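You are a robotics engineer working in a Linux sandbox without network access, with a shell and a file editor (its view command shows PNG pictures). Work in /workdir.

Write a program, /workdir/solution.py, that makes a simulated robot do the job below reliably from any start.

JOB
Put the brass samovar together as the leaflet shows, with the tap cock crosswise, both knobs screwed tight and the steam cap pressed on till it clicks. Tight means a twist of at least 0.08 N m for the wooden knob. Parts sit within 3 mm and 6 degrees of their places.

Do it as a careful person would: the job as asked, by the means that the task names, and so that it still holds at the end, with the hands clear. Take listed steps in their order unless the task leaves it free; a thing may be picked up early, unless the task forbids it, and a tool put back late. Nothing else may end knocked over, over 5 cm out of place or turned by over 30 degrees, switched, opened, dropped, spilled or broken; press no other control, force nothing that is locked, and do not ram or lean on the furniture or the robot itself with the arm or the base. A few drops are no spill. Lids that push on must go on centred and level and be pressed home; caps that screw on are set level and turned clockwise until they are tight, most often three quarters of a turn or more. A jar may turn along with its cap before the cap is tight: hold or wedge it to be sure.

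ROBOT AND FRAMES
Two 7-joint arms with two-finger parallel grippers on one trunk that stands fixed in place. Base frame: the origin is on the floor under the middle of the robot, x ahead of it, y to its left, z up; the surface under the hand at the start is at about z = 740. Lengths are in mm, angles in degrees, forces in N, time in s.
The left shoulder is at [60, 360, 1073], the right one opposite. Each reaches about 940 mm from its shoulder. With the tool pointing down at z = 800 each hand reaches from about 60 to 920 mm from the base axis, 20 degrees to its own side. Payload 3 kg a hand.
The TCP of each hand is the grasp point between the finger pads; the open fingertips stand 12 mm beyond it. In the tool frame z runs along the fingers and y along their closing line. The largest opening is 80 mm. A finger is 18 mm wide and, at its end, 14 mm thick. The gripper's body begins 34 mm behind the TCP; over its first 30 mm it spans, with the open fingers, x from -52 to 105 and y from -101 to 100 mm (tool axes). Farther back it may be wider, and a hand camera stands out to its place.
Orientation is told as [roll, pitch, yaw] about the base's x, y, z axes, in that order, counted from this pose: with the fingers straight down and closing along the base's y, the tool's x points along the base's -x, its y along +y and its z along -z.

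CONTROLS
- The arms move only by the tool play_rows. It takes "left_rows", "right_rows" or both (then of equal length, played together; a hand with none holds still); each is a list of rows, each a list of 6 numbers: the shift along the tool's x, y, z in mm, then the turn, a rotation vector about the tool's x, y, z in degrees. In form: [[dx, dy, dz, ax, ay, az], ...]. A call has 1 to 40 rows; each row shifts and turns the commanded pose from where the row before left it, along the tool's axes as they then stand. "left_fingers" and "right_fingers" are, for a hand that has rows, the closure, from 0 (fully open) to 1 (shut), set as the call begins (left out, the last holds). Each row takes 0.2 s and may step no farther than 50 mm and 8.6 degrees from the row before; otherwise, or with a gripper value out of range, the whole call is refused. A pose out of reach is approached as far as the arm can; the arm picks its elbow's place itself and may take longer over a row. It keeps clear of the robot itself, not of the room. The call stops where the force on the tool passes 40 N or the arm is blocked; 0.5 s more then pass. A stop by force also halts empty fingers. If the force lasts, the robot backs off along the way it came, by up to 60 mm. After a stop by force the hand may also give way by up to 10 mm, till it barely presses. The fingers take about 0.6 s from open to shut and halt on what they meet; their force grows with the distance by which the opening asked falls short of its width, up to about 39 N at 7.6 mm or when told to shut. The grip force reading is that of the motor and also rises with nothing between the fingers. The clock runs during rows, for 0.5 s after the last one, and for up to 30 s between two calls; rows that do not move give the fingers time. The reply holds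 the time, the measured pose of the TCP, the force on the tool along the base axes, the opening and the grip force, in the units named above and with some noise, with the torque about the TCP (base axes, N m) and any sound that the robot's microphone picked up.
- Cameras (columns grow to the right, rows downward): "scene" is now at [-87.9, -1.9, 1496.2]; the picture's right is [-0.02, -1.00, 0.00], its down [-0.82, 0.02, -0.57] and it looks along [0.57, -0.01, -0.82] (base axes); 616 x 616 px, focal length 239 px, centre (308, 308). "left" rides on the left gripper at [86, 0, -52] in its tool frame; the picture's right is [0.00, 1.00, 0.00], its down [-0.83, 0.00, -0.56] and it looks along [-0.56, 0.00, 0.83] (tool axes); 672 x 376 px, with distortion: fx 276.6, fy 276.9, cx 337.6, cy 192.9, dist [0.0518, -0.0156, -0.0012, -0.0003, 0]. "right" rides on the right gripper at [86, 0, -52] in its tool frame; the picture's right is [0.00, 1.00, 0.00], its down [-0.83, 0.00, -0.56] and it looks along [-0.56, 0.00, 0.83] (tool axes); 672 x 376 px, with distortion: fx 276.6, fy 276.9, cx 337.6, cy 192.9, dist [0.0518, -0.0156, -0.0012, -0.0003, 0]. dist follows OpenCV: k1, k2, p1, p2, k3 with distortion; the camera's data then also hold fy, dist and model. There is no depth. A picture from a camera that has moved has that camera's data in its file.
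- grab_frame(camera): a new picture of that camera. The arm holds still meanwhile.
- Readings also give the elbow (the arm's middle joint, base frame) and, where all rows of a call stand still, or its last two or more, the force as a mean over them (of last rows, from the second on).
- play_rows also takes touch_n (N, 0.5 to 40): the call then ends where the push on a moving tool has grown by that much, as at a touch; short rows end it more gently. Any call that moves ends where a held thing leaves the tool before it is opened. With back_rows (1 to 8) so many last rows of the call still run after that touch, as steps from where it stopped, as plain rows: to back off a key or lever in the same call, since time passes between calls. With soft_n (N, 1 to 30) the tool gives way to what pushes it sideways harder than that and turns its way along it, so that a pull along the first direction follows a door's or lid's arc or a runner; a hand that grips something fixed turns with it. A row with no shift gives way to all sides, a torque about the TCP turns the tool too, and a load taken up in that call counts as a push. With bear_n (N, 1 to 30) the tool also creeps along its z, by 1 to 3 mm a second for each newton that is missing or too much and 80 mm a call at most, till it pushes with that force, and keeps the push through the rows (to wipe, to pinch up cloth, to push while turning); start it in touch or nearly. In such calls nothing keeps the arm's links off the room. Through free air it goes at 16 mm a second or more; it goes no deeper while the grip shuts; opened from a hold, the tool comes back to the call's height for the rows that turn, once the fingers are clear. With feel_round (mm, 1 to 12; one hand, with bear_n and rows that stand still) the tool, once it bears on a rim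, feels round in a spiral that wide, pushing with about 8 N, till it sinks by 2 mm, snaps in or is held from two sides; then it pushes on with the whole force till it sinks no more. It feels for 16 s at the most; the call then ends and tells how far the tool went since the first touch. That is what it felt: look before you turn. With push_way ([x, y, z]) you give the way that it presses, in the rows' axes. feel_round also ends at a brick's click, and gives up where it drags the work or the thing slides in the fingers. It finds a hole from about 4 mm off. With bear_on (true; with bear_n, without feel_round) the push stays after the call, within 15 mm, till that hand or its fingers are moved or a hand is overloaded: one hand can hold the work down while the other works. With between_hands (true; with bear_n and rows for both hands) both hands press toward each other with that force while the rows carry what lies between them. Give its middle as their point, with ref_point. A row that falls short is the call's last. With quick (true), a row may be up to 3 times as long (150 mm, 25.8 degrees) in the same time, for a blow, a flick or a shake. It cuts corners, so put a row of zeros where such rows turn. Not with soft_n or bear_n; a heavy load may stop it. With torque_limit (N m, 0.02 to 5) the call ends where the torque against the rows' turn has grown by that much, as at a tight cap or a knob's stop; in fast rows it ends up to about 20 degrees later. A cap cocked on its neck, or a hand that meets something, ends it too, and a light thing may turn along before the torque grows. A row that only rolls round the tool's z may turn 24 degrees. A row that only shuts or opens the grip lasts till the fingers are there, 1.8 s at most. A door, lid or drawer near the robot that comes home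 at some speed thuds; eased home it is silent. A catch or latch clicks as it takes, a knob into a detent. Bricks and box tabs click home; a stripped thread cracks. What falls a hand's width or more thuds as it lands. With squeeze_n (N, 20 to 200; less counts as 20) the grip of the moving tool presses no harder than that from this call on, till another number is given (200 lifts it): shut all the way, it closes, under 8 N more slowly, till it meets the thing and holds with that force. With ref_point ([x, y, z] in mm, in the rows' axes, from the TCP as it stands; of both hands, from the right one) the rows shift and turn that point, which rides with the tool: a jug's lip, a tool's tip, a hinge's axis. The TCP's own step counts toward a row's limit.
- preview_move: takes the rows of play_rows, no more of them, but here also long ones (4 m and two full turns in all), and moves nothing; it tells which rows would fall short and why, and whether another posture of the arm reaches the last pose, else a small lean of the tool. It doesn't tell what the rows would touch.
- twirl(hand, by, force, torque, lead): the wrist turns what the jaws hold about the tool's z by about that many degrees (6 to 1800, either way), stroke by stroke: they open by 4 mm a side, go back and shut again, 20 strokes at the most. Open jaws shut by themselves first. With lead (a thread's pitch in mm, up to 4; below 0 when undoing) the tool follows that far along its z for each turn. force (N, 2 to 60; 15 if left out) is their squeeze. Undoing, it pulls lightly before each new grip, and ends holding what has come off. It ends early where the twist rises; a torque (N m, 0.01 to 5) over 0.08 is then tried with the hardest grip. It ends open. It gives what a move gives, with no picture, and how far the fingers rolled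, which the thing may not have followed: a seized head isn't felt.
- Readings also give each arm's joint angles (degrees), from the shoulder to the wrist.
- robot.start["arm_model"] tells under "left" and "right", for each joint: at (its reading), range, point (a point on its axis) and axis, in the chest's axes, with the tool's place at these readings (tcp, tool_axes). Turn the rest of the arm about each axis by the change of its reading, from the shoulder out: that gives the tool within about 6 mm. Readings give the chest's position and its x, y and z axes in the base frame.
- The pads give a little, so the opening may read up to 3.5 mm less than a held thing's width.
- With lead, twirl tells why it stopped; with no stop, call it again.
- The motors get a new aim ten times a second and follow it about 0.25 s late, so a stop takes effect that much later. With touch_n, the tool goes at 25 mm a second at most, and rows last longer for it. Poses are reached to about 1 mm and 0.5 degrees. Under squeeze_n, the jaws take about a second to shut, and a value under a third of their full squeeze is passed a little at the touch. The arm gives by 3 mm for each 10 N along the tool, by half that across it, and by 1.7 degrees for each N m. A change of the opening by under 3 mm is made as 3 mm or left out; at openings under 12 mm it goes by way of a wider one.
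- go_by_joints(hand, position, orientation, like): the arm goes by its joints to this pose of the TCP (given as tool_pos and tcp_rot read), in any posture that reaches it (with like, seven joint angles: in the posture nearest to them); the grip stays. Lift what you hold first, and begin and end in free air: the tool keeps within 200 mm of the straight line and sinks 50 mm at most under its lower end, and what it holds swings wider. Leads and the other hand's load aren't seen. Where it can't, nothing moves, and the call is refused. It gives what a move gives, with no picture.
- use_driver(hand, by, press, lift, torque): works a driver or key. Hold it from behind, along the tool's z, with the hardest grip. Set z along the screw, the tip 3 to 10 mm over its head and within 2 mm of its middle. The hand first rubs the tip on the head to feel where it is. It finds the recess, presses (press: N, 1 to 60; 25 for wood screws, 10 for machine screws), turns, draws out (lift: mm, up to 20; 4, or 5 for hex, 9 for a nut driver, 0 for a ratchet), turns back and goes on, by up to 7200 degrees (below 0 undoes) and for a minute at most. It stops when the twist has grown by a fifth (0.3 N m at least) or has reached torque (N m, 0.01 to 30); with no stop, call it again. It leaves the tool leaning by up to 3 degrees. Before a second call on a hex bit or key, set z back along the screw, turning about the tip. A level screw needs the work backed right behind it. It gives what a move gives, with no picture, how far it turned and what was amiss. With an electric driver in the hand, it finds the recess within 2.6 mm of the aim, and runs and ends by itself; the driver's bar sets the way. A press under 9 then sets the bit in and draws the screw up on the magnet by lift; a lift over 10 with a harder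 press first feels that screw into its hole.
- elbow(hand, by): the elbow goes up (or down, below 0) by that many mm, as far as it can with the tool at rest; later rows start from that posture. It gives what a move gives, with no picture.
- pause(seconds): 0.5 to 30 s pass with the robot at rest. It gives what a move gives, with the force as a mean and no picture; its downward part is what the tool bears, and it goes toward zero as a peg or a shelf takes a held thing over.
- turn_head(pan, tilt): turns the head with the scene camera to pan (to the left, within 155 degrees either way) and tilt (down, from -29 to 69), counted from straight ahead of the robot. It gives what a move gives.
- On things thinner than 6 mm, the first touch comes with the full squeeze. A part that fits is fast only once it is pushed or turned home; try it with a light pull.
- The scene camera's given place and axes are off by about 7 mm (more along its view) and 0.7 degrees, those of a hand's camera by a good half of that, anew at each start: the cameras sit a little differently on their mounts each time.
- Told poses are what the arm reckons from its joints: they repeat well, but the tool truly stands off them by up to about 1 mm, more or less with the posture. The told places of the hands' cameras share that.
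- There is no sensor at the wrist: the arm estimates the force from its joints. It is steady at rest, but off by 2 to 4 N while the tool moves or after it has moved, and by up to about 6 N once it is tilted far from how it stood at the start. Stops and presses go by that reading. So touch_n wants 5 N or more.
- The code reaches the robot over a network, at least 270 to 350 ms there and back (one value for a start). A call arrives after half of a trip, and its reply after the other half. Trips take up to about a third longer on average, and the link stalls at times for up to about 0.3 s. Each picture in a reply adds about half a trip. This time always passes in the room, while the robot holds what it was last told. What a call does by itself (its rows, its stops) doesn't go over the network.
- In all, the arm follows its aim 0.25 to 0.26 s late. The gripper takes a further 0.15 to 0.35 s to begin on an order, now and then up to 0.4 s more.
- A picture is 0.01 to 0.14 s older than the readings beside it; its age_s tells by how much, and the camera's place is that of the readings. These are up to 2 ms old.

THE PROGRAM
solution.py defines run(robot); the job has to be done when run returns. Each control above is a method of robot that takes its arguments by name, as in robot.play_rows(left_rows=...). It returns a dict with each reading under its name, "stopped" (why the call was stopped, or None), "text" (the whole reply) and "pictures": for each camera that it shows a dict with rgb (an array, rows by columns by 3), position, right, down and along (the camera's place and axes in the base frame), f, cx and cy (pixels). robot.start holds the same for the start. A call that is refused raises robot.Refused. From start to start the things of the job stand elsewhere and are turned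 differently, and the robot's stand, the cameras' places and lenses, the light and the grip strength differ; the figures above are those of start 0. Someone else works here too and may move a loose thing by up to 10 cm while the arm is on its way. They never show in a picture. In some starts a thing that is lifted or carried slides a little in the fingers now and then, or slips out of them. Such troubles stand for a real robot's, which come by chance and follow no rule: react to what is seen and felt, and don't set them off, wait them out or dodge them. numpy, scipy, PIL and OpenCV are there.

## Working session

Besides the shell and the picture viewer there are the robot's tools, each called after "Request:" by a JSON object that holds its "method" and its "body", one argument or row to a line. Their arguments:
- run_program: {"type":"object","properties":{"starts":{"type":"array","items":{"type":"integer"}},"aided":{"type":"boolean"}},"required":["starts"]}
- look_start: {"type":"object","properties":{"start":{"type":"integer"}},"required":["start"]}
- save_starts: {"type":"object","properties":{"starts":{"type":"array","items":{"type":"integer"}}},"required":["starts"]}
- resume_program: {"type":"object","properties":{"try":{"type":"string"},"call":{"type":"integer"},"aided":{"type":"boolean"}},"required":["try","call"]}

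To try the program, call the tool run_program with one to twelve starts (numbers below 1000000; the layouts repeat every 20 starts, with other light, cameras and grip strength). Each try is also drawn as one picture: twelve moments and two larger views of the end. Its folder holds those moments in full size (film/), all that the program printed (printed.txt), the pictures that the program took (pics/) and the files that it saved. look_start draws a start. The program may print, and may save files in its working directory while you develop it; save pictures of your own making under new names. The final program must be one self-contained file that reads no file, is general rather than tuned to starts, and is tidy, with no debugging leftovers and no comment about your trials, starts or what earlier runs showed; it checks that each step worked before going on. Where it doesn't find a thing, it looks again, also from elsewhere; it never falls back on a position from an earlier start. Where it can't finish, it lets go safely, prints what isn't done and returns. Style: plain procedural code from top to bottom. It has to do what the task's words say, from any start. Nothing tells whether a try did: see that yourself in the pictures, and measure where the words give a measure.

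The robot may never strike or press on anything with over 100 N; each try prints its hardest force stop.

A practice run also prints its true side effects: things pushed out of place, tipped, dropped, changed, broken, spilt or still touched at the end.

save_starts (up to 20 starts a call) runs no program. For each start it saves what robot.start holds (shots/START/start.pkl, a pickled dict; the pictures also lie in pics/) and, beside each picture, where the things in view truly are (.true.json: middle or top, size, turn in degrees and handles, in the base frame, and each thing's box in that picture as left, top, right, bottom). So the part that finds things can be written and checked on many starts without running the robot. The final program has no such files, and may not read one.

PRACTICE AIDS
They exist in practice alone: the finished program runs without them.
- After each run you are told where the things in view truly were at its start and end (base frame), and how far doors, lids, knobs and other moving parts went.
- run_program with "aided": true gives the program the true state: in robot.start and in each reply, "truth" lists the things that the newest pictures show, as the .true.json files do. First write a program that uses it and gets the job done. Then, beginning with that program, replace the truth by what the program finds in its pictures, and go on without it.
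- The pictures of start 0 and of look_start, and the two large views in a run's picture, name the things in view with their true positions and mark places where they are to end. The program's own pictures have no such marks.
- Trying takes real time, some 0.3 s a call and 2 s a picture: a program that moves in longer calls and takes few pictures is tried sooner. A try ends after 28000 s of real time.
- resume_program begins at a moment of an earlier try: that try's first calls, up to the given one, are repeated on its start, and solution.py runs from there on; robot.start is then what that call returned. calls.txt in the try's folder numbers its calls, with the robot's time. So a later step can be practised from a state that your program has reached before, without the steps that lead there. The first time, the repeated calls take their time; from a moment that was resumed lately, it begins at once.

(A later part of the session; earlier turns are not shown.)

```bash
cd /workdir; cat src/d_plan.py
```

```text
# ---------------------------------------------------------------- what is in the way

def standing(*without):
    """The poses of the parts that are in no hand."""
    return {part: pose for part, pose in POSE.items() if part not in without and part not in dict(HELD.values())}


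def update(part, pose):
    """Note a part's pose; what is fitted on it goes along."""
    for other in FITTED:
        if SEATS[other][0] == part and other in POSE:
            update(other, pose @ inverse(POSE[part]) @ POSE[other])
    POSE[part] = pose


def points_of(part):
    return np.vstack([shape['points'] for shape in SHAPES[kind(part)]])


def middle_of(part, pose):
    return apply(pose, (0, 0, points_of(part)[:, 2].max() / 2))


def size_of(part, pose):
    """How far a part reaches out sideways from its middle."""
    return length((apply(pose, points_of(part)) - middle_of(part, pose))[:, :2]).max()


def cylinders_of(part, pose):
    rows = []
    for shape in SHAPES[kind(part)]:
        points = apply(pose, shape['points'])
        (x, y), radius = cv2.minEnclosingCircle(points[:, :2].astype(np.float32))
        rows.append((x, y, radius, points[:, 2].max()))
    return np.array(rows)


def obstacles(*without):
    return np.vstack([ROOM['clutter']] + [cylinders_of(*item) for item in standing(*without).items()])


def map_clutter(views):
    """Cylinders for what else stands on the table. The wide thing is the leaflet, which leans back."""
    share, weight = ground_map(views, [free_pixels(view, POSE) for view in views], 'table', 0)
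    covered = ((share * weight < 0.5) & (weight > 0.5) & ROOM['top']).astype(np.uint8)
    covered = cv2.morphologyEx(covered, cv2.MORPH_OPEN, np.ones((9, 9), np.uint8))
    _, labels, stats, _ = cv2.connectedComponentsWithStats(covered)
    leaning = np.minimum(5.7 * np.cumsum(covered, axis=0), 275)
    tops = TABLE + np.where(stats[labels, cv2.CC_STAT_WIDTH] > 60, leaning, 180)
    cylinders = np.dstack([GROUND[..., :2], np.full(tops.shape, 11), tops])
    return cylinders[::4, ::4][covered[::4, ::4] > 0]


def inland(points):
    """How far points are from the table's edge."""
    cells = (np.reshape(points, (-1, 3))[:, :2] - GROUND[0, 0, :2]) / 4
    return 4 * sample(ROOM['inland'], cells[:, ::-1])


def room_round(balls, cylinders):
    return min(gap(balls, cylinders), (balls[:, 2] - balls[:, 3]).min() - TABLE)


def clearance(hand, tool, cylinders):
    """The room round an arm and what it holds."""
    balls = [arm_balls(hand, tool), finger_balls(tool, reading(hand, 'opening') if hand in HELD else 80)]
    if hand in HELD:
        part, hold = HELD[hand]
        balls.append(balls_at(apply(tool @ hold, points_of(part)[::3]), 12))
    return room_round(np.vstack(balls), cylinders)


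def cruise(hand, goal, width=None):
    """Go to a pose through free air, no higher than it takes to clear everything."""
    cylinders, step = obstacles(), 25 if hand in HELD else 45
    for height in np.arange(max(tool_of(hand)[2, 3], goal[2, 3]), 1250, 20):
        poses = route(hand, goal, height, step)
        if all(clearance(hand, pose, cylinders) > 14 for pose in poses if pose[2, 3] > height - 2):
            break
    else:
        raise Trouble(f'there is no clear way for the {hand} hand')
    stopped = follow(hand, poses, step + 3, width=width)
    if stopped:
        raise Trouble(f'the {hand} hand was stopped on its way ({stopped})')


def untwist(hand):
    """Bring an upper arm that has wound itself round back to the plain posture, well above everything."""
    cylinders, values = obstacles() + (0, 0, 90, 50), polar(hand, tool_of(hand), 0)
    while values[2] < 1150 and clearance(hand, from_polar(hand, values), cylinders) < 14:
        values[2] += 20
    cruise(hand, from_polar(hand, values))
    joints = reading(hand, 'joint angles')
    plain = [-SIDE[hand] * values[0], 0, 0, joints[3], 0, joints[5], posture(hand, tool_of(hand))[3]]
    call('go_by_joints', hand=hand, position=[float(value) for value in reading(hand, 'tool_pos')],
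         orientation=[float(value) for value in reading(hand, 'tcp_rot')], like=[float(value) for value in plain])
    AIM.pop(hand)


def travel(hand, goal, width=None):
    """Cruise to a pose, starting and ending in the elbow-up posture that the plans count on."""
    if abs(reading(hand, 'joint angles')[2]) > 70:
        untwist(hand)
    cruise(hand, goal, width)
    sag = posture(hand, goal)[1][2] - reading(hand, 'elbow')[2]
    if sag > 25:
        call('elbow', hand=hand, by=float(sag))
    if miss(hand, goal) > 4:
        settle(hand, goal)


def parking(hand):
    return tool_at((430, 520 * SIDE[hand], 1080))


def park(hand):
    if miss(hand, parking(hand)) > 20:
        travel(hand, parking(hand), None if hand in HELD else 80)


# ---------------------------------------------------------------- choosing grips and places

def side_grip(rest, height, yaw, tilt):
    """The tool pose on a lying part, at some height of its axis, with the fingertips off the table."""
    point = apply(rest, (0, 0, height))
    tool = tool_at(point, yaw, tilt) @ shift(z=min(0, point[2] - 13.3 - abs(tilt) / 8))
    return inverse(rest) @ tool


def grips(part, pose, final):
    """Ways to take a part, for fitting it (final) or just moving it: cost, tool pose on it, width."""
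    name, rest, tilts = kind(part), rest_of(part, pose), (0, -10, 10, -20, 20)
    if rest[2, 2] < -0.7:
        return [(abs(tilt) / 2, side_grip(rest, -1.5, yaw, tilt), SIDE_GRIPS[name][0][1])
                for yaw in range(0, 360, 15) for tilt in ([50] if final else tilts)]
    if lies(part, pose):
        (end, thin), (middle, thick), long = SIDE_GRIPS[name]
        if final:
            return [(0, side_grip(rest, end, 0, -np.degrees(np.arcsin(rest[2, 2]))), thin)]
        return [(abs(tilt) / 2 + abs(skew) + 12 * bool(yaw % 180), side_grip(rest, middle, yaw + skew, tilt),
                 long if yaw % 180 else thick)
                for yaw in range(0, 360, 90 if long else 180) for tilt in (*tilts, -30, 30) for skew in (0, -15, 15)]
    height, width = GRIPS[name]
    yaws = {'cock': (0, 180), 'teapot': (-40, -20, 0, 20, 40, 140, 160, 180, 200, 220)}.get(name, range(0, 360, 15))
    if name == 'cock':
        tilts = [-25] if final else [*tilts, -25]
    elif final and name in ('knob', 'cap'):
        tilts = [0]
    elif name == 'lid' and 'knob 1' in FITTED:
        yaws = [yaw for yaw in yaws if 30 <= yaw % 90 <= 60]
    # The heavy tap is least likely to tip the boiler in the fingers if they close along it.
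    return [(abs(tilt) / 2 + (name == 'boiler') * abs(yaw % 180 - 90) / 12,
             tool_at((0, 0, height + (name != 'cock') * abs(tilt) / 10), yaw, tilt), width)
            for yaw in yaws for tilt in tilts]


def opening_for(width):
    return min(80, width + 13)


def strain(hand, tool, width, cylinders, finger_cylinders):
    """What a tool pose costs in lack of room and reach; inf if the arm cannot take it."""
    if not (in_reach(hand, tool) and in_reach(hand, raised(tool, 55))):
        return np.inf
    room = min(room_round(arm_balls(hand, tool), cylinders) + 2, gap(finger_balls(tool, width), finger_cylinders))
    reach, roll = stretch(hand, tool), posture(hand, tool)[3]
    if room < 2.5:
        return np.inf
    return max(0, 22 - room) + max(0, abs(roll) - 70) / 12 + max(0, reach - 650, 280 - reach) / 5


def plan(part, options, goals, hands=HANDS, support=None):
    """The cheapest way to take a part to one of the goals: hand, grip, width and goal, or None.

    Each goal comes with a cost of its own; a goal of None stands for the other hand.
    """
    cylinders, beside = obstacles(part), obstacles(part, support)
    best, choice = np.inf, None
    for hand in hands:
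        costs = [cost + strain(hand, POSE[part] @ grip, opening_for(width), cylinders, beside)
                 for cost, grip, width in options]
        for index in np.argsort(costs):
            _, grip, width = options[index]
            for extra, goal in goals:
                total = costs[index] + extra
                if total < best - 0.5 and goal is not None:
                    total += strain(hand, goal @ grip, opening_for(width), cylinders, beside)
                    total += length(rotation_of(inverse(POSE[part]) @ goal)) / 60
                if total < best - 0.5:
                    best, choice = total, (hand, grip, width, goal)
    return choice


def spins(part, seat):
    """The poses, each with a cost, in which a part may go on its seat."""
    if part == 'boiler':
        return [(abs(yaw), shift(*seat[:3, 3]) @ turn(z=bearing(ROOM['site'][:3, 0]) + yaw)) for yaw in (0, -12, 12)]
    yaws = {'lid': [0], 'teapot': [0], 'cock': (0, 180)}.get(part, range(0, 360, 15))
    return [(0, seat @ turn(z=yaw)) for yaw in yaws]


def tower_on(site):
    return cylinders_of('boiler', raised(site, SEATS['boiler'][1][2]))


def ease_of_taking(part, pose, hands, cylinders):
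    """The least strain with which a part that allows only one or two grips can be taken for fitting."""
    options = grips(part, pose, True)
    if len(options) > 2:
        return 0
    return min(strain(hand, pose @ grip, opening_for(width), cylinders, cylinders)
               for hand in hands for _, grip, width in options)


def spare_places(part, hand, rest):
    """Free places for a part on the table where a hand works with ease, each with a cost."""
    spots = GROUND[::5, ::5].reshape(-1, 3)
    around = np.vstack([obstacles(part), tower_on(ROOM['site'])])
    cylinders = np.vstack([around, tower_on(ROOM['site']) + (0, 0, 75, 0)])
    size = size_of(part, rest)
    free = (length(spots[:, None, :2] - cylinders[:, :2]) - cylinders[:, 2]).min(1) - size
    away = spots - shoulder(hand)
    costs = (np.maximum(0, 100 - free) + np.maximum(0, np.abs(length(away[:, :2]) - 500) - 90)
             + np.maximum(0, 150 - inland(spots)) / 3 + length((spots - POSE[part][:3, 3])[:, :2]) / 15) / 3
    costs[(free < 20) | (inland(spots) < size + 55) | (np.abs(spots[:, 1]) > 470)] = np.inf
    places = []
    for _ in range(5):
        index = costs.argmin()
        for yaw in range(0, 360, 30):
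            place = resting(rest, *spots[index, :2], yaw)
            places.append((costs[index] + 2 * ease_of_taking(part, place, [hand], around), place))
        costs[length(spots - spots[index]) < 70] = np.inf
    return places


def site_cost(site, slack):
    """What speaks against building the samovar on a site, and the parts that are too near it."""
    spot = site[:3, 3]
    fixed = obstacles(*SEATS, 'foot')
    tower = tower_on(site)
    if (max(length((spot - shoulder(hand))[:2]) for hand in HANDS) > 690 + slack or inland(spot) < 90 - slack
            or gap(balls_at(spot, 90 - slack), np.vstack([fixed, cylinders_of('boiler', POSE['boiler'])])) < 0
            or gap(balls_at(spot + (0, 0, 170), 150 - slack), fixed) < 0):
        return np.inf, []
    at_tap = site @ tool_at((122.5, 0, 132), 180, -25)
    cost = sum(min(250, strain(hand, at_tap, 50, fixed, fixed) / 3) for hand in HANDS)
    crowding = []
    for part, pose in standing('foot', 'boiler', 'block', *FITTED).items():
        ball = balls_at(middle_of(part, pose), 100 if lies(part, pose) or part == 'cock' else 85)
        room = gap(ball, tower) + 35 * (part == 'grate')
        cost += 100 if room < 0 else max(0, 40 - room) / 3
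        crowding += [part] * bool(room < 0)
    return cost, crowding


def choose_site():
    """The best site that both arms reach, and the parts to be moved away from it."""
    here = POSE['foot'][:3, 3]
    spots = [here, *block(np.arange(440, 661, 20), np.arange(-120, 121, 20), [TABLE])]
    best = (np.inf, None, [])
    for spot in spots:
        for tap in (180, 150, 210, 120, 240):
            site = shift(*spot[:2], TABLE) @ turn(z=tap)
            cost, crowding = site_cost(site, 12 if spot is here else 0)
            if cost == np.inf:
                break
            cost += abs(tap - 180) / 10 + (0 if spot is here else 70 + abs(spot[0] - 560) / 20 + abs(spot[1]) / 15)
            best = min(best, (cost, site, crowding), key=lambda option: option[0])
    _, site, crowding = best
    if site is None:
        raise Trouble('there is no room to build the samovar')
    return site, crowding + [part for part, pose in standing('foot', 'boiler', 'block', *FITTED, *crowding).items()
                             if ease_of_taking(part, pose, HANDS, tower_on(site)) == np.inf]


def meeting(giver, part, grip):
    """The part's pose for a handover, low over the table where both arms have room, and the taker's grip."""
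    cylinders, taker = obstacles(part) + (0, 0, 10, 10), OTHER[giver]
    take = tool_at((0, 0, GRIPS[kind(part)][0]), 180 + bearing(grip[:3, 2]), -25 if part == 'cock' else 0)
    tilt = -np.degrees(np.arccos(grip[:3, 2] @ take[:3, 2])) / 2
    slopes = {yaw: tool_at((0, 0, 0), yaw - 90 * SIDE[giver], tilt) @ inverse(grip) for yaw in (0, -25, 25)}
    spots = block(np.arange(380, 701, 40), np.arange(-280, 281, 40), np.arange(820, 1100, 30))
    costs = ((spots[:, 2] - 820) / 4 + np.maximum(0, 170 - inland(spots)) / 2 + np.abs(spots[:, 1]) / 50
             + np.maximum(0, 130 - length((spots - POSE['foot'][:3, 3])[:, :2])))
    best = (np.inf, None)
    for index in costs.argsort():
        for yaw, slope in slopes.items():
            pose, cost = shift(*spots[index]) @ slope, costs[index] + abs(yaw) / 5
            back = pose @ shift(z=75) @ take
            for hand, tool in ((giver, pose @ grip), (taker, pose @ take), (taker, back @ shift(z=-45)),
                               (taker, back @ turn(z=80 * SIDE[giver]))):
                if cost < best[0]:
                    cost += strain(hand, tool, 45, cylinders, cylinders)
            best = min(best, (cost, pose), key=lambda option: option[0])
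    if best[1] is None:
        raise Trouble('there is no room for a handover')
    return best[1], take
```

```bash
cd /workdir; cat src/e_look.py
```

```text
# ---------------------------------------------------------------- looking

LEVEL = (4, 4, 2, 0, 0, 0)
TURNING = (4, 4, 2, 0, 0, 5)
ANY_WAY = (3, 3, 3, 3, 3, 5)
ROUND = ('lid', 'foot', 'crown', 'teapot lid', 'grate')
LARGEST_FIRST = ('boiler', 'lid', 'foot', 'teapot', 'block', 'crown', 'grate', 'teapot lid', 'cock',
                 'knob 2', 'knob 1', 'cap')


def snap(hand):
    """A view from a hand's camera. Its told place is steadier than the tool's, and so corrects that."""
    view = make_view(hand, call('grab_frame', camera=hand)['pictures'][hand], reading(hand, 'opening'))
    BIAS[hand] = BIAS.get(hand, 0) + 0.25 * (view['tool'] - tool_of(hand))[:3, 3]
    return view


def look(hand, point, rolls=(90, -90)):
    """Views of a point from close above. Opposite views cancel what is left of the mount's error."""
    park(OTHER[hand])
    away, cylinders = point - shoulder(hand), obstacles()
    for height in np.arange(point[2] + 70, 1250, 15):
        tools = {roll: from_polar(hand, (bearing(away), length(away[:2]), height, 0, 0,
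                                         bearing(away) + SIDE[hand] * roll)) for roll in range(-90, 91, 30)}
        if min(clearance(hand, tool, cylinders) for tool in tools.values()) > 22:
            break
    views = []
    for roll in rolls if reading(hand, 'joint angles')[6] > 0 else rolls[::-1]:
        travel(hand, tools[roll], 80)
        views.append(snap(hand))
    return views


def top_of(part):
    return np.append(middle_of(part, POSE[part])[:2], cylinders_of(part, POSE[part])[:, 3].max())


def variants(part, pose):
    """A pose on the table and those that are easily mistaken for it."""
    if part in ('boiler', 'teapot') or lean_of(pose) > 45:
        return [pose, nudge(pose, np.array([0, 0, 0, 0, 0, 180]), middle_of(part, pose))]
    return [pose]


def turn_lid(pose, known, views):
    """The lid's pose, turned so that its studs and then its vent lie where the views show them."""
    def best(poses, label):
        return max(poses, key=lambda trial: contrast('lid', {**known, 'lid': trial}, views, label))

    pose = best([pose @ turn(z=yaw) for yaw in np.arange(0, 180, 2)], 'stud')
    pose = refine({**known, 'lid': pose}, {'lid': (0, 0, 0, 0, 0, 2)}, views, (3, 2), 'stud')[0]['lid']
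    return best([pose @ turn(z=yaw) for yaw in (0, 178, 179, 180, 181, 182, -2, -1, 1, 2)], 'vent')


def fit_on_table(part, pose, known, views):
    """The exact pose of a part on the table from the nearest views, and the share of its outline seen."""
    near = sorted(views, key=lambda view: length(view['camera'][:3, 3] - pose[:3, 3]))[:6]
    freedom = LEVEL if part in ROUND and not lies(part, pose) else TURNING
    poses, shares = refine({**known, part: pose}, {part: freedom}, near, (9, 6, 4, 2.5, 2))
    return raised(poses[part], TABLE + rest_of(part, pose)[2, 3] - poses[part][2, 3]), shares[part]


def identify(part, views, known, region, belief=None):
    """The pose of a part within a region of the table, or None; an earlier belief has to be clearly beaten."""
    found = [search(part, rest, views, known, region) for rest in [UPRIGHT, *LYING.get(kind(part), [])]]
    least = max(0.12 if part == 'boiler' else 0.3, 0.6 * max(score for score, _ in found))
    fits = [fit_on_table(part, variant, known, views)
            for score, pose in found if score > least for variant in variants(part, pose)]
    if belief is not None:
        pose, share = fit_on_table(part, belief, known, views)
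        fits.append((pose, share + 0.04))
    return max([(None, 0.52 if kind(part) in LYING else 0.33), *fits], key=lambda fit: fit[1])[0]


def survey(turn_by):
    """Views of the whole table from both hands."""
    views = []
    height = max(1075, obstacles()[:, 3].max(initial=0) + 45)
    for hand in HANDS:
        park(OTHER[hand])
        for x, y, tilt in ((430, 130, 10), (630, 130, 5), (630, 420, 5), (430, 420, 10)):
            travel(hand, tool_at((x, y * SIDE[hand], height), -turn_by * SIDE[hand], tilt), 80)
            views.append(snap(hand))
    park('right')
    return views


def find_samovar(views):
    """Follow the samovar if it has been pushed along the table."""
    if refine(standing(), {'boiler': TURNING}, views, (9, 6, 4, 2.5, 2))[1]['boiler'] < 0.35:
        region = length((GROUND - POSE['boiler'][:3, 3])[..., :2]) < 150
        pose = search('boiler', shift(*SEATS['boiler'][1]), views, standing('foot', *FITTED), region)[1]
        if pose is None:
            raise Trouble('the samovar is not to be seen')
        update('foot', shift(*(pose - POSE['boiler'])[:2, 3]) @ POSE['foot'])


def find_parts(views):
    """Find all loose parts anew."""
    begun = 'boiler' in FITTED
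    if begun:
        find_samovar(views)
    loose = [part for part in LARGEST_FIRST if part not in FITTED and not (part == 'foot' and begun)]
    known = standing(*loose, *([] if begun else ['grate']))
    for part in loose:
        pose = identify(part, views, known, ROOM['top'])
        if pose is None:
            POSE.pop(part, None)
        else:
            known[part] = pose
            update(part, pose)


def missing():
    return [part for part in ('foot', *SEATS) if part not in POSE and part not in FITTED]


def calibrate(views):
    """Correct the cameras' mounts by the round parts on the table."""
    known = standing()
    freedom = {part: (10, 10, 0, 0, 0, 0) for part in ROUND if part in known}
    if not freedom:
        raise Trouble('none of the round parts is to be seen')
    POSE.update(refine(known, freedom, views, (12, 8, 5, 3, 2), tune=HANDS)[0])


def take_stock():
    """Survey the table, from other angles too while a part is missing; the first survey also calibrates."""
    views, first = [], not ROOM.get('calibrated')
    for turn_by in (0, 45, -45):
        views += survey(turn_by)
        if first and not turn_by:
            ROOM['top'] = table_top(views)
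            ROOM['inland'] = distance_transform_edt(np.pad(ROOM['top'], 1))[1:-1, 1:-1]
            POSE.clear()
            for part in ('boiler', 'lid', 'foot'):
                pose = search(part, UPRIGHT, views, standing(), ROOM['top'])[1]
                POSE.update({} if pose is None else {part: pose})
            calibrate(views)
        find_parts(views)
        if not missing():
            break
    ROOM['clutter'] = map_clutter(views)
    if first:
        for hand in HANDS:
            part = min((part for part in ROUND if part in POSE),
                       key=lambda part: abs(length((POSE[part][:3, 3] - shoulder(hand))[:2]) - 480))
            views += look(hand, top_of(part), (90, 0, -90))
        calibrate(views)
        POSE.update({part: fit_on_table(part, pose, standing(), views)[0] for part, pose in POSE.items()})
        ROOM['calibrated'] = True


def locate(hand, part):
    """Measure a loose part from close by, following it if it has been moved a little."""
    for _ in range(3):
        expected, known = middle_of(part, POSE[part]), standing(part)
        views = look(hand, top_of(part))
        region = ROOM['top'] & (length((GROUND - expected)[..., :2]) < 140)
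        pose = identify(part, views, known, region, POSE[part])
        if pose is None:
            break
        update(part, turn_lid(pose, known, views) if part == 'lid' else pose)
        if length((middle_of(part, pose) - expected)[:2]) < 20:
            return
    raise Trouble(f'the {part} is not where it was')


def freedom_of(support):
    return TURNING if support in ('boiler', 'lid', 'teapot') else LEVEL


def seat_of(part):
    """Where a part belongs. Tightening the knobs drags the lid clockwise, so it goes on a little short."""
    lead = 2.5 if part == 'lid' and 'knob 2' not in FITTED else 0
    return POSE[SEATS[part][0]] @ shift(*SEATS[part][1]) @ turn(z=lead)


def find_seat(hand, part):
    """Measure the place where a part is to go."""
    support, offset, entry, label = SEATS[part]
    views = look(hand, seat_of(part)[:3, 3] + (0, 0, entry))
    known, shares = refine(standing(part, 'grate'), {support: freedom_of(support)}, views, (10, 6, 4, 2.5, 2))
    if shares[support] < 0.2:
        raise Trouble(f'the {support} is not where it was')
    update(support, raised(known[support], POSE[support][2, 3] - known[support][2, 3]))
    if label:
        known, shares = refine(known, {support: (1.5, 1.5, 1, 0, 0, 0)}, views, (4, 2.5, 2), label)
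        if shares[support] < 0.25:
            raise Trouble(f'the place for the {part} is not to be seen')
    seat = seat_of(part)
    seat[:2, 3] = apply(known[support], offset)[:2]
    return seat


def inspect(hand, part):
    """Measure a part on the samovar: is it down in its place, and does it point the right way?"""
    support = SEATS[part][0]
    for rolls in ((90, -90), (60, 0, -60)):
        views = look(hand, top_of(part), rolls)
        poses, shares = refine(standing(), {part: ANY_WAY, support: freedom_of(support)}, views, (8, 6, 4, 2.5, 2))
        if shares[part] > 0.3:
            break
    else:
        raise Trouble(f'the {part} is not on the {support}')
    update(support, raised(poses[support], POSE[support][2, 3] - poses[support][2, 3]))
    error = inverse(raised(seat_of(part), (poses[support] - POSE[support])[2, 3])) @ poses[part]
    # A knob or the cap hides its own mark on the lid, which leaves the lid's turn uncertain.
    play_round = 8 if support == 'lid' else 3.2
    seated = length(error[:2, 3]) < play_round and -5 < error[2, 3] < 3 and lean_of(error) < 4
    yaw = bearing(error[:3, 0]) if part in ('boiler', 'cock', 'lid', 'teapot') else 0
    update(part, seat_of(part) @ (shift(*error[:2, 3]) @ turn(z=yaw) if seated else error))
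    return seated, part == 'boiler' or abs(wrap(2 * yaw) / 2) < 3.2


def spout_end(hand):
    """The height on the boiler at which a hand's camera, in front of the tap, sees the spout end."""
    view, heights = snap(hand), np.arange(24, -2, -0.5)
    pixels = project(view, apply(POSE['boiler'], block([157], (-1.5, 0, 1.5), heights)))
    profile = sample(view['edges']['brass'], pixels).reshape(3, -1).mean(0)
    falls = profile[:-2] - profile[2:]
    return heights[1 + falls.argmax()] if falls.max() > 0.07 else None
```

```bash
cd /workdir; cat src/f_task.py
```

```text
# ---------------------------------------------------------------- taking and setting down

def squeeze(hand, part, pose, grip, width):
    """Shut the fingers on a part, farther back if they jam on its shoulder, and check that they have it."""
    for _ in range(3):
        settle(hand, pose @ grip)
        jammed = play(hand, [STILL] * 2, 0)['stopped']
        if not jammed and -5 < reading(hand, 'opening') - width < 4:
            HELD[hand] = (part, inverse(grip))
            return
        play(hand, [STILL] * 2, opening_for(width))
        if not jammed:
            break
        grip = grip @ shift(z=-1.5)
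    raise Trouble(f'the {hand} hand did not get the {part}')


def grasp(hand, part, grip, width):
    """Take hold of a part, after a last look that it is still there; the foot hides a grate that is in it."""
    tool = POSE[part] @ grip
    travel(hand, raised(tool, 55), opening_for(width))
    if part != 'grate' or POSE[part][2, 3] < TABLE + 20:
        poses, shares = refine(standing(), {part: (1, 1, 1, 0, 0, 0)}, [snap(hand)], (3, 2))
        if shares[part] < 0.15 or length((poses[part] - POSE[part])[:2, 3]) > 2.5:
            raise Trouble(f'the {part} is no longer where it was seen')
    move(hand, raised(tool, 4), 5, touch_n=8)
    squeeze(hand, part, POSE[part], grip, width)


def pick(hand, part, grip, width):
    grasp(hand, part, grip, width)
    move(hand, raised(tool_of(hand), 25), 10)


def tool_for(hand, pose):
    """The tool pose that brings what a hand holds to a pose."""
    return pose @ inverse(HELD[hand][1])


def release(hand):
    """Open the fingers and draw them away upward."""
    del HELD[hand]
    tool = tool_of(hand)
    play(hand, [STILL] * 2, opening_for(reading(hand, 'opening')))
    slide(hand, raised(tool, 45), 15)


def lower(hand, goal, touch=6):
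    """Let a held part sink till it touches; gives how far above its goal that was."""
    tool = tool_for(hand, goal)
    slide(hand, raised(tool, -6), 2, touch_n=touch)
    if reading(hand, 'opening') < 6:
        raise Trouble(f'the {HELD[hand][0]} has slipped from the {hand} hand')
    return tool_of(hand)[2, 3] - tool[2, 3]


def set_down(hand, place):
    part = HELD[hand][0]
    travel(hand, tool_for(hand, raised(place, 35)))
    lower(hand, place)
    release(hand)
    update(part, place)


def set_aside(hand):
    """Set what a hand holds down on a free place."""
    part, hold = HELD[hand]
    rest = UPRIGHT if hold[2, 2] < -0.8 else rest_of(part, POSE[part])
    cylinders, width = obstacles(), opening_for(reading(hand, 'opening'))
    places = [(cost + strain(hand, tool_for(hand, place), width, cylinders, cylinders), place)
              for cost, place in spare_places(part, hand, rest)]
    cost, place = min(places, key=lambda option: option[0])
    if cost == np.inf:
        raise Trouble(f'there is no free place for the {part}')
    set_down(hand, place)


def hand_over(giver):
    """Pass a part that is held by its lower end to the other hand, which takes it by its upper end."""
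    taker, (part, hold) = OTHER[giver], HELD[giver]
    pose, take = meeting(giver, part, inverse(hold))
    width, views = GRIPS[kind(part)][1], []
    travel(giver, tool_for(giver, pose))
    pose = tool_of(giver) @ hold
    back = pose @ shift(z=75) @ take
    travel(taker, back @ shift(z=-45), max(45, opening_for(width)))
    for tool in (back @ turn(z=80 * SIDE[giver]), back):
        move(taker, tool, 30)
        views.append(snap(taker))
        views[-1]['fingers'] += [(shape, tool_of(giver)) for shape in finger_pieces(reading(giver, 'opening'))]
    if reading(giver, 'opening') < 6:
        raise Trouble(f'the {part} has slipped from the {giver} hand')
    poses, shares = refine({part: pose}, {part: (2.5, 2.5, 2.5, 0.5, 0.5, 0.5)}, views, (10, 6, 4, 2.5, 2))
    if shares[part] > 0.25:
        pose = poses[part]
    move(taker, pose @ shift(z=30) @ take, 15, width=opening_for(width))
    move(taker, pose @ take, 4, touch_n=8)
    squeeze(taker, part, pose, take, width)
    del HELD[giver]
    POSE[part] = pose
    play(giver, [STILL] * 2, min(80, max(width, reading(giver, 'opening')) + 17))
    slide(giver, tool_of(giver) @ shift(z=-70), 15)
    move(taker, tool_of(taker) @ shift(z=-25), 15)
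    park(giver)


def rearrange(part):
    """Carry a part to a free place. One that lies is stood up there, if a hand can get at its lower end."""
    def choose(hands):
        pose = POSE[part]
        choice = lies(part, pose) and plan(part, grips(part, pose, True), [(0, None)], hands)
        for hand in hands:
            choice = choice or plan(part, grips(part, pose, False), spare_places(part, hand, rest_of(part, pose)), [hand])
        if not choice:
            raise Trouble(f'the {part} cannot be taken where it is')
        return choice

    hand = choose(hands_for(POSE[part]))[0]
    locate(hand, part)
    _, grip, width, place = choose([hand])
    pick(hand, part, grip, width)
    if place is None:
        hand_over(hand)
        set_aside(OTHER[hand])
    else:
        set_down(hand, place)


# ---------------------------------------------------------------- fitting

PROBES = [(0, 0)] + [(radius * np.cos(angle), radius * np.sin(angle))
                     for radius, count in ((1.2, 6), (2.4, 10), (3.6, 14))
                     for angle in np.linspace(0, 2 * np.pi, count, endpoint=False)]


def hover(hand, goal, height):
    travel(hand, tool_for(hand, raised(goal, height + 30)))
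    move(hand, tool_for(hand, raised(goal, height)), 4, touch_n=7)


def insert(hand, part, goal):
    """Lower a part onto its seat, feeling round where it meets a rim. The lid's last rim is 6 mm high."""
    height = SEATS[part][2] + 6
    home = 4.5 if part == 'lid' else min(SEATS[part][2] - 1.5, 9.5)
    hover(hand, goal, height)
    for x, y in PROBES:
        aim = shift(x, y) @ goal
        settle(hand, tool_for(hand, raised(aim, height)))
        height = lower(hand, aim, 8 if part == 'cap' else 6)
        if height < -4.5:
            raise Trouble(f'there is nothing under the {part}')
        if height < home:
            return
        height += 3
        move(hand, tool_for(hand, raised(aim, height)), 5)
    raise Trouble(f'the {part} does not go into its place')


def insert_cock(hand, goal):
    """The boiler tips under a push on its tap too light to feel, so the camera watches whether the tap gives."""
    hover(hand, goal, 27)
    for offset in (0, -1.8, 1.8, -3.6, 3.6, -5.4, 5.4):
        tool = tool_for(hand, goal @ shift(x=offset))
        settle(hand, raised(tool, 27))
        at_rest = spout_end(hand)
        if at_rest is None:
            raise Trouble('the tap is not to be seen')
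        for height in (16.5, 9):
            move(hand, raised(tool, height), 2)
            end = spout_end(hand)
            if end is None or end < at_rest - 2.7:
                break
        else:
            move(hand, raised(tool, 1.2), 2)
            return
        move(hand, raised(tool, 27), 3)
    raise Trouble('the cock does not go into the tap')


def screw_tight(hand):
    """Twirl a knob down, back on the stud's axis after each turn; tells whether it got tight."""
    axis = tool_of(hand)
    for _ in range(10):
        stopped = call('twirl', hand=hand, by=360, force=15, torque=0.13, lead=0.8)['stopped']
        if 'torque asked' in str(stopped):
            return True
        if reading(hand, 'opening') < 6:
            break
        settle(hand, tool_at((*axis[:2, 3], tool_of(hand)[2, 3]), bearing(-tool_of(hand)[:3, 0])))
    return False


def press(hand, forces):
    """Push down ever harder till there is a click, then take the push off again; tells whether it clicked."""
    for force in forces:
        if 'snap' not in LINK['heard']:
            play(hand, [STILL] * 10, bear_n=force)
    for _ in range(3):
        push = reading(hand, 'wrist_force')[2]
        if push > 4:
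            slide(hand, raised(tool_of(hand), 0.3 * (push - 2)), 3)
    return 'snap' in LINK['heard']


def press_cap(hand):
    """Press the cap on in the grip or, if it takes more than the grip holds, with the shut fingertips."""
    tool = tool_of(hand)
    if press(hand, (12, 20)):
        return True
    play(hand, [STILL] * 2, opening_for(reading(hand, 'opening')))
    slide(hand, raised(tool, 22), 10)
    play(hand, [STILL] * 2, 0)
    slide(hand, raised(tool, 22) @ shift(y=5), 5)
    return press(hand, (8, 16, 24, 30))


def fasten(hand, part, goal):
    """Make a part that is in its place fast in the way it takes, and let go of it."""
    fast = screw_tight(hand) if kind(part) == 'knob' else part != 'cap' or press_cap(hand)
    if fast:
        FAST.add(part)
    release(hand)
    update(part, goal)


def put_in(hand, part, goal):
    FAST.discard(part)
    LINK['heard'] = ''
    if part == 'cock':
        insert_cock(hand, goal)
    else:
        insert(hand, part, goal)
    fasten(hand, part, goal)


def plan_fitting(part, seat, hands):
    return plan(part, grips(part, POSE[part], True), spins(part, seat), hands, SEATS[part][0])


def take_for_fitting(part):
    """Get a part from the table into a hand that can fit it: gives the hand and the part's goal."""
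    for _ in range(5):
        choice = not lies(part, POSE[part]) and plan_fitting(part, seat_of(part), HANDS)
        if not choice:
            rearrange(part)
            continue
        hand = choice[0]
        seat = find_seat(hand, part)
        locate(hand, part)
        choice = not lies(part, POSE[part]) and plan_fitting(part, seat, [hand])
        if choice:
            _, grip, width, goal = choice
            pick(hand, part, grip, width)
            return hand, goal
    raise Trouble(f'there is no way to take the {part}')


def put_right(hand, part):
    """Check a part on the samovar; one that is loose, turned or askew is taken hold of again and put right."""
    for tries_left in (2, 1, 0):
        fast = part in FAST or kind(part) not in ('grate', 'knob', 'cap')
        seated, straight = (fast, True) if part == 'grate' else inspect(hand, part)
        if fast and seated and straight:
            FAULTY.discard(part)
            return
        choice = tries_left and plan_fitting(part, seat_of(part), HANDS)
        if not choice:
            break
        hand, grip, width, goal = choice
        park(OTHER[hand])
        if SEATS[part][0] == 'lid':
            grasp(hand, part, grip, width)
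            fasten(hand, part, POSE[part])
        elif seated:
            grasp(hand, part, grip, width)
            follow(hand, [tool_for(hand, raised(pose, 1.5)) for pose in (POSE[part], goal)], 1)
            move(hand, tool_for(hand, goal), 1)
            fasten(hand, part, goal)
        else:
            pick(hand, part, grip, width)
            put_in(hand, part, goal)
    FAULTY.add(part)


def fit(part):
    """Fit a part. One that is nowhere on the table may have dropped into its place."""
    if part in POSE:
        hand, goal = take_for_fitting(part)
        put_in(hand, part, goal)
    else:
        hand = hands_for(seat_of(part))[0]
        POSE[part] = seat_of(part)
    put_right(hand, part)
    FITTED.append(part)
    if SEATS[part][0] == 'lid':
        SHAPES['lid'] += [piece(shape['colour'], shape['points'] + SEATS[part][1]) for shape in SHAPES[kind(part)]]
        del POSE[part]


# ---------------------------------------------------------------- the job

def prepare_site():
    """Stand the foot where both arms reach it, with room all round."""
    def choose(hands):
        choice = plan('foot', grips('foot', POSE['foot'], True), spins('foot', ROOM['site']), hands)
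        if not choice:
            raise Trouble('the foot cannot be taken where it is')
        return choice

    ROOM['site'], crowding = choose_site()
    for part in crowding:
        rearrange(part)
    if length((ROOM['site'] - POSE['foot'])[:2, 3]) > 5:
        hand = choose(HANDS)[0]
        locate(hand, 'foot')
        _, grip, width, place = choose([hand])
        pick(hand, 'foot', grip, width)
        set_down(hand, place)


def assemble():
    """Go on with the leaflet from where the work stands. The screwing may have turned the lid and the cock."""
    if 'boiler' not in FITTED:
        prepare_site()
    for part in list(SEATS)[len(FITTED):]:
        if part == 'crown':
            put_right(hands_for(POSE['lid'])[0], 'lid')
            put_right(hands_for(POSE['cock'])[0], 'cock')
        fit(part)
    put_right(hands_for(POSE['cock'])[0], 'cock')


def let_go():
    """Get both hands free and clear, setting down what they hold."""
    call('pause', seconds=1.5)
    for hand in HANDS:
        if hand in HELD and reading(hand, 'opening') < 6:
            del HELD[hand]
        if hand in HELD and HELD[hand][0] in FITTED:
            release(hand)
        elif miss(hand, parking(hand)) > 20:
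            slide(hand, tool_of(hand) @ shift(z=-55), 10)
    for hand in list(HELD):
        park(OTHER[hand])
        set_aside(hand)
    for hand in HANDS:
        park(hand)


def run(robot):
    LINK.update(robot=robot, readings=robot.start, heard='')
    ROOM['clutter'] = np.zeros((0, 4))
    for attempt in range(12):
        try:
            if attempt:
                let_go()
            take_stock()
            if set(missing()) - set(list(SEATS)[len(FITTED):][:1]):
                print('not to be found:', ', '.join(missing()))
            else:
                assemble()
            break
        except (Trouble, robot.Refused) as trouble:
            print(trouble)
    try:
        let_go()
    except (Trouble, robot.Refused) as trouble:
        print(trouble)
    undone = [part for part in SEATS if part not in FITTED or part in FAULTY]
    print('not done: ' + ', '.join(undone) if undone else 'the samovar is put together')
```

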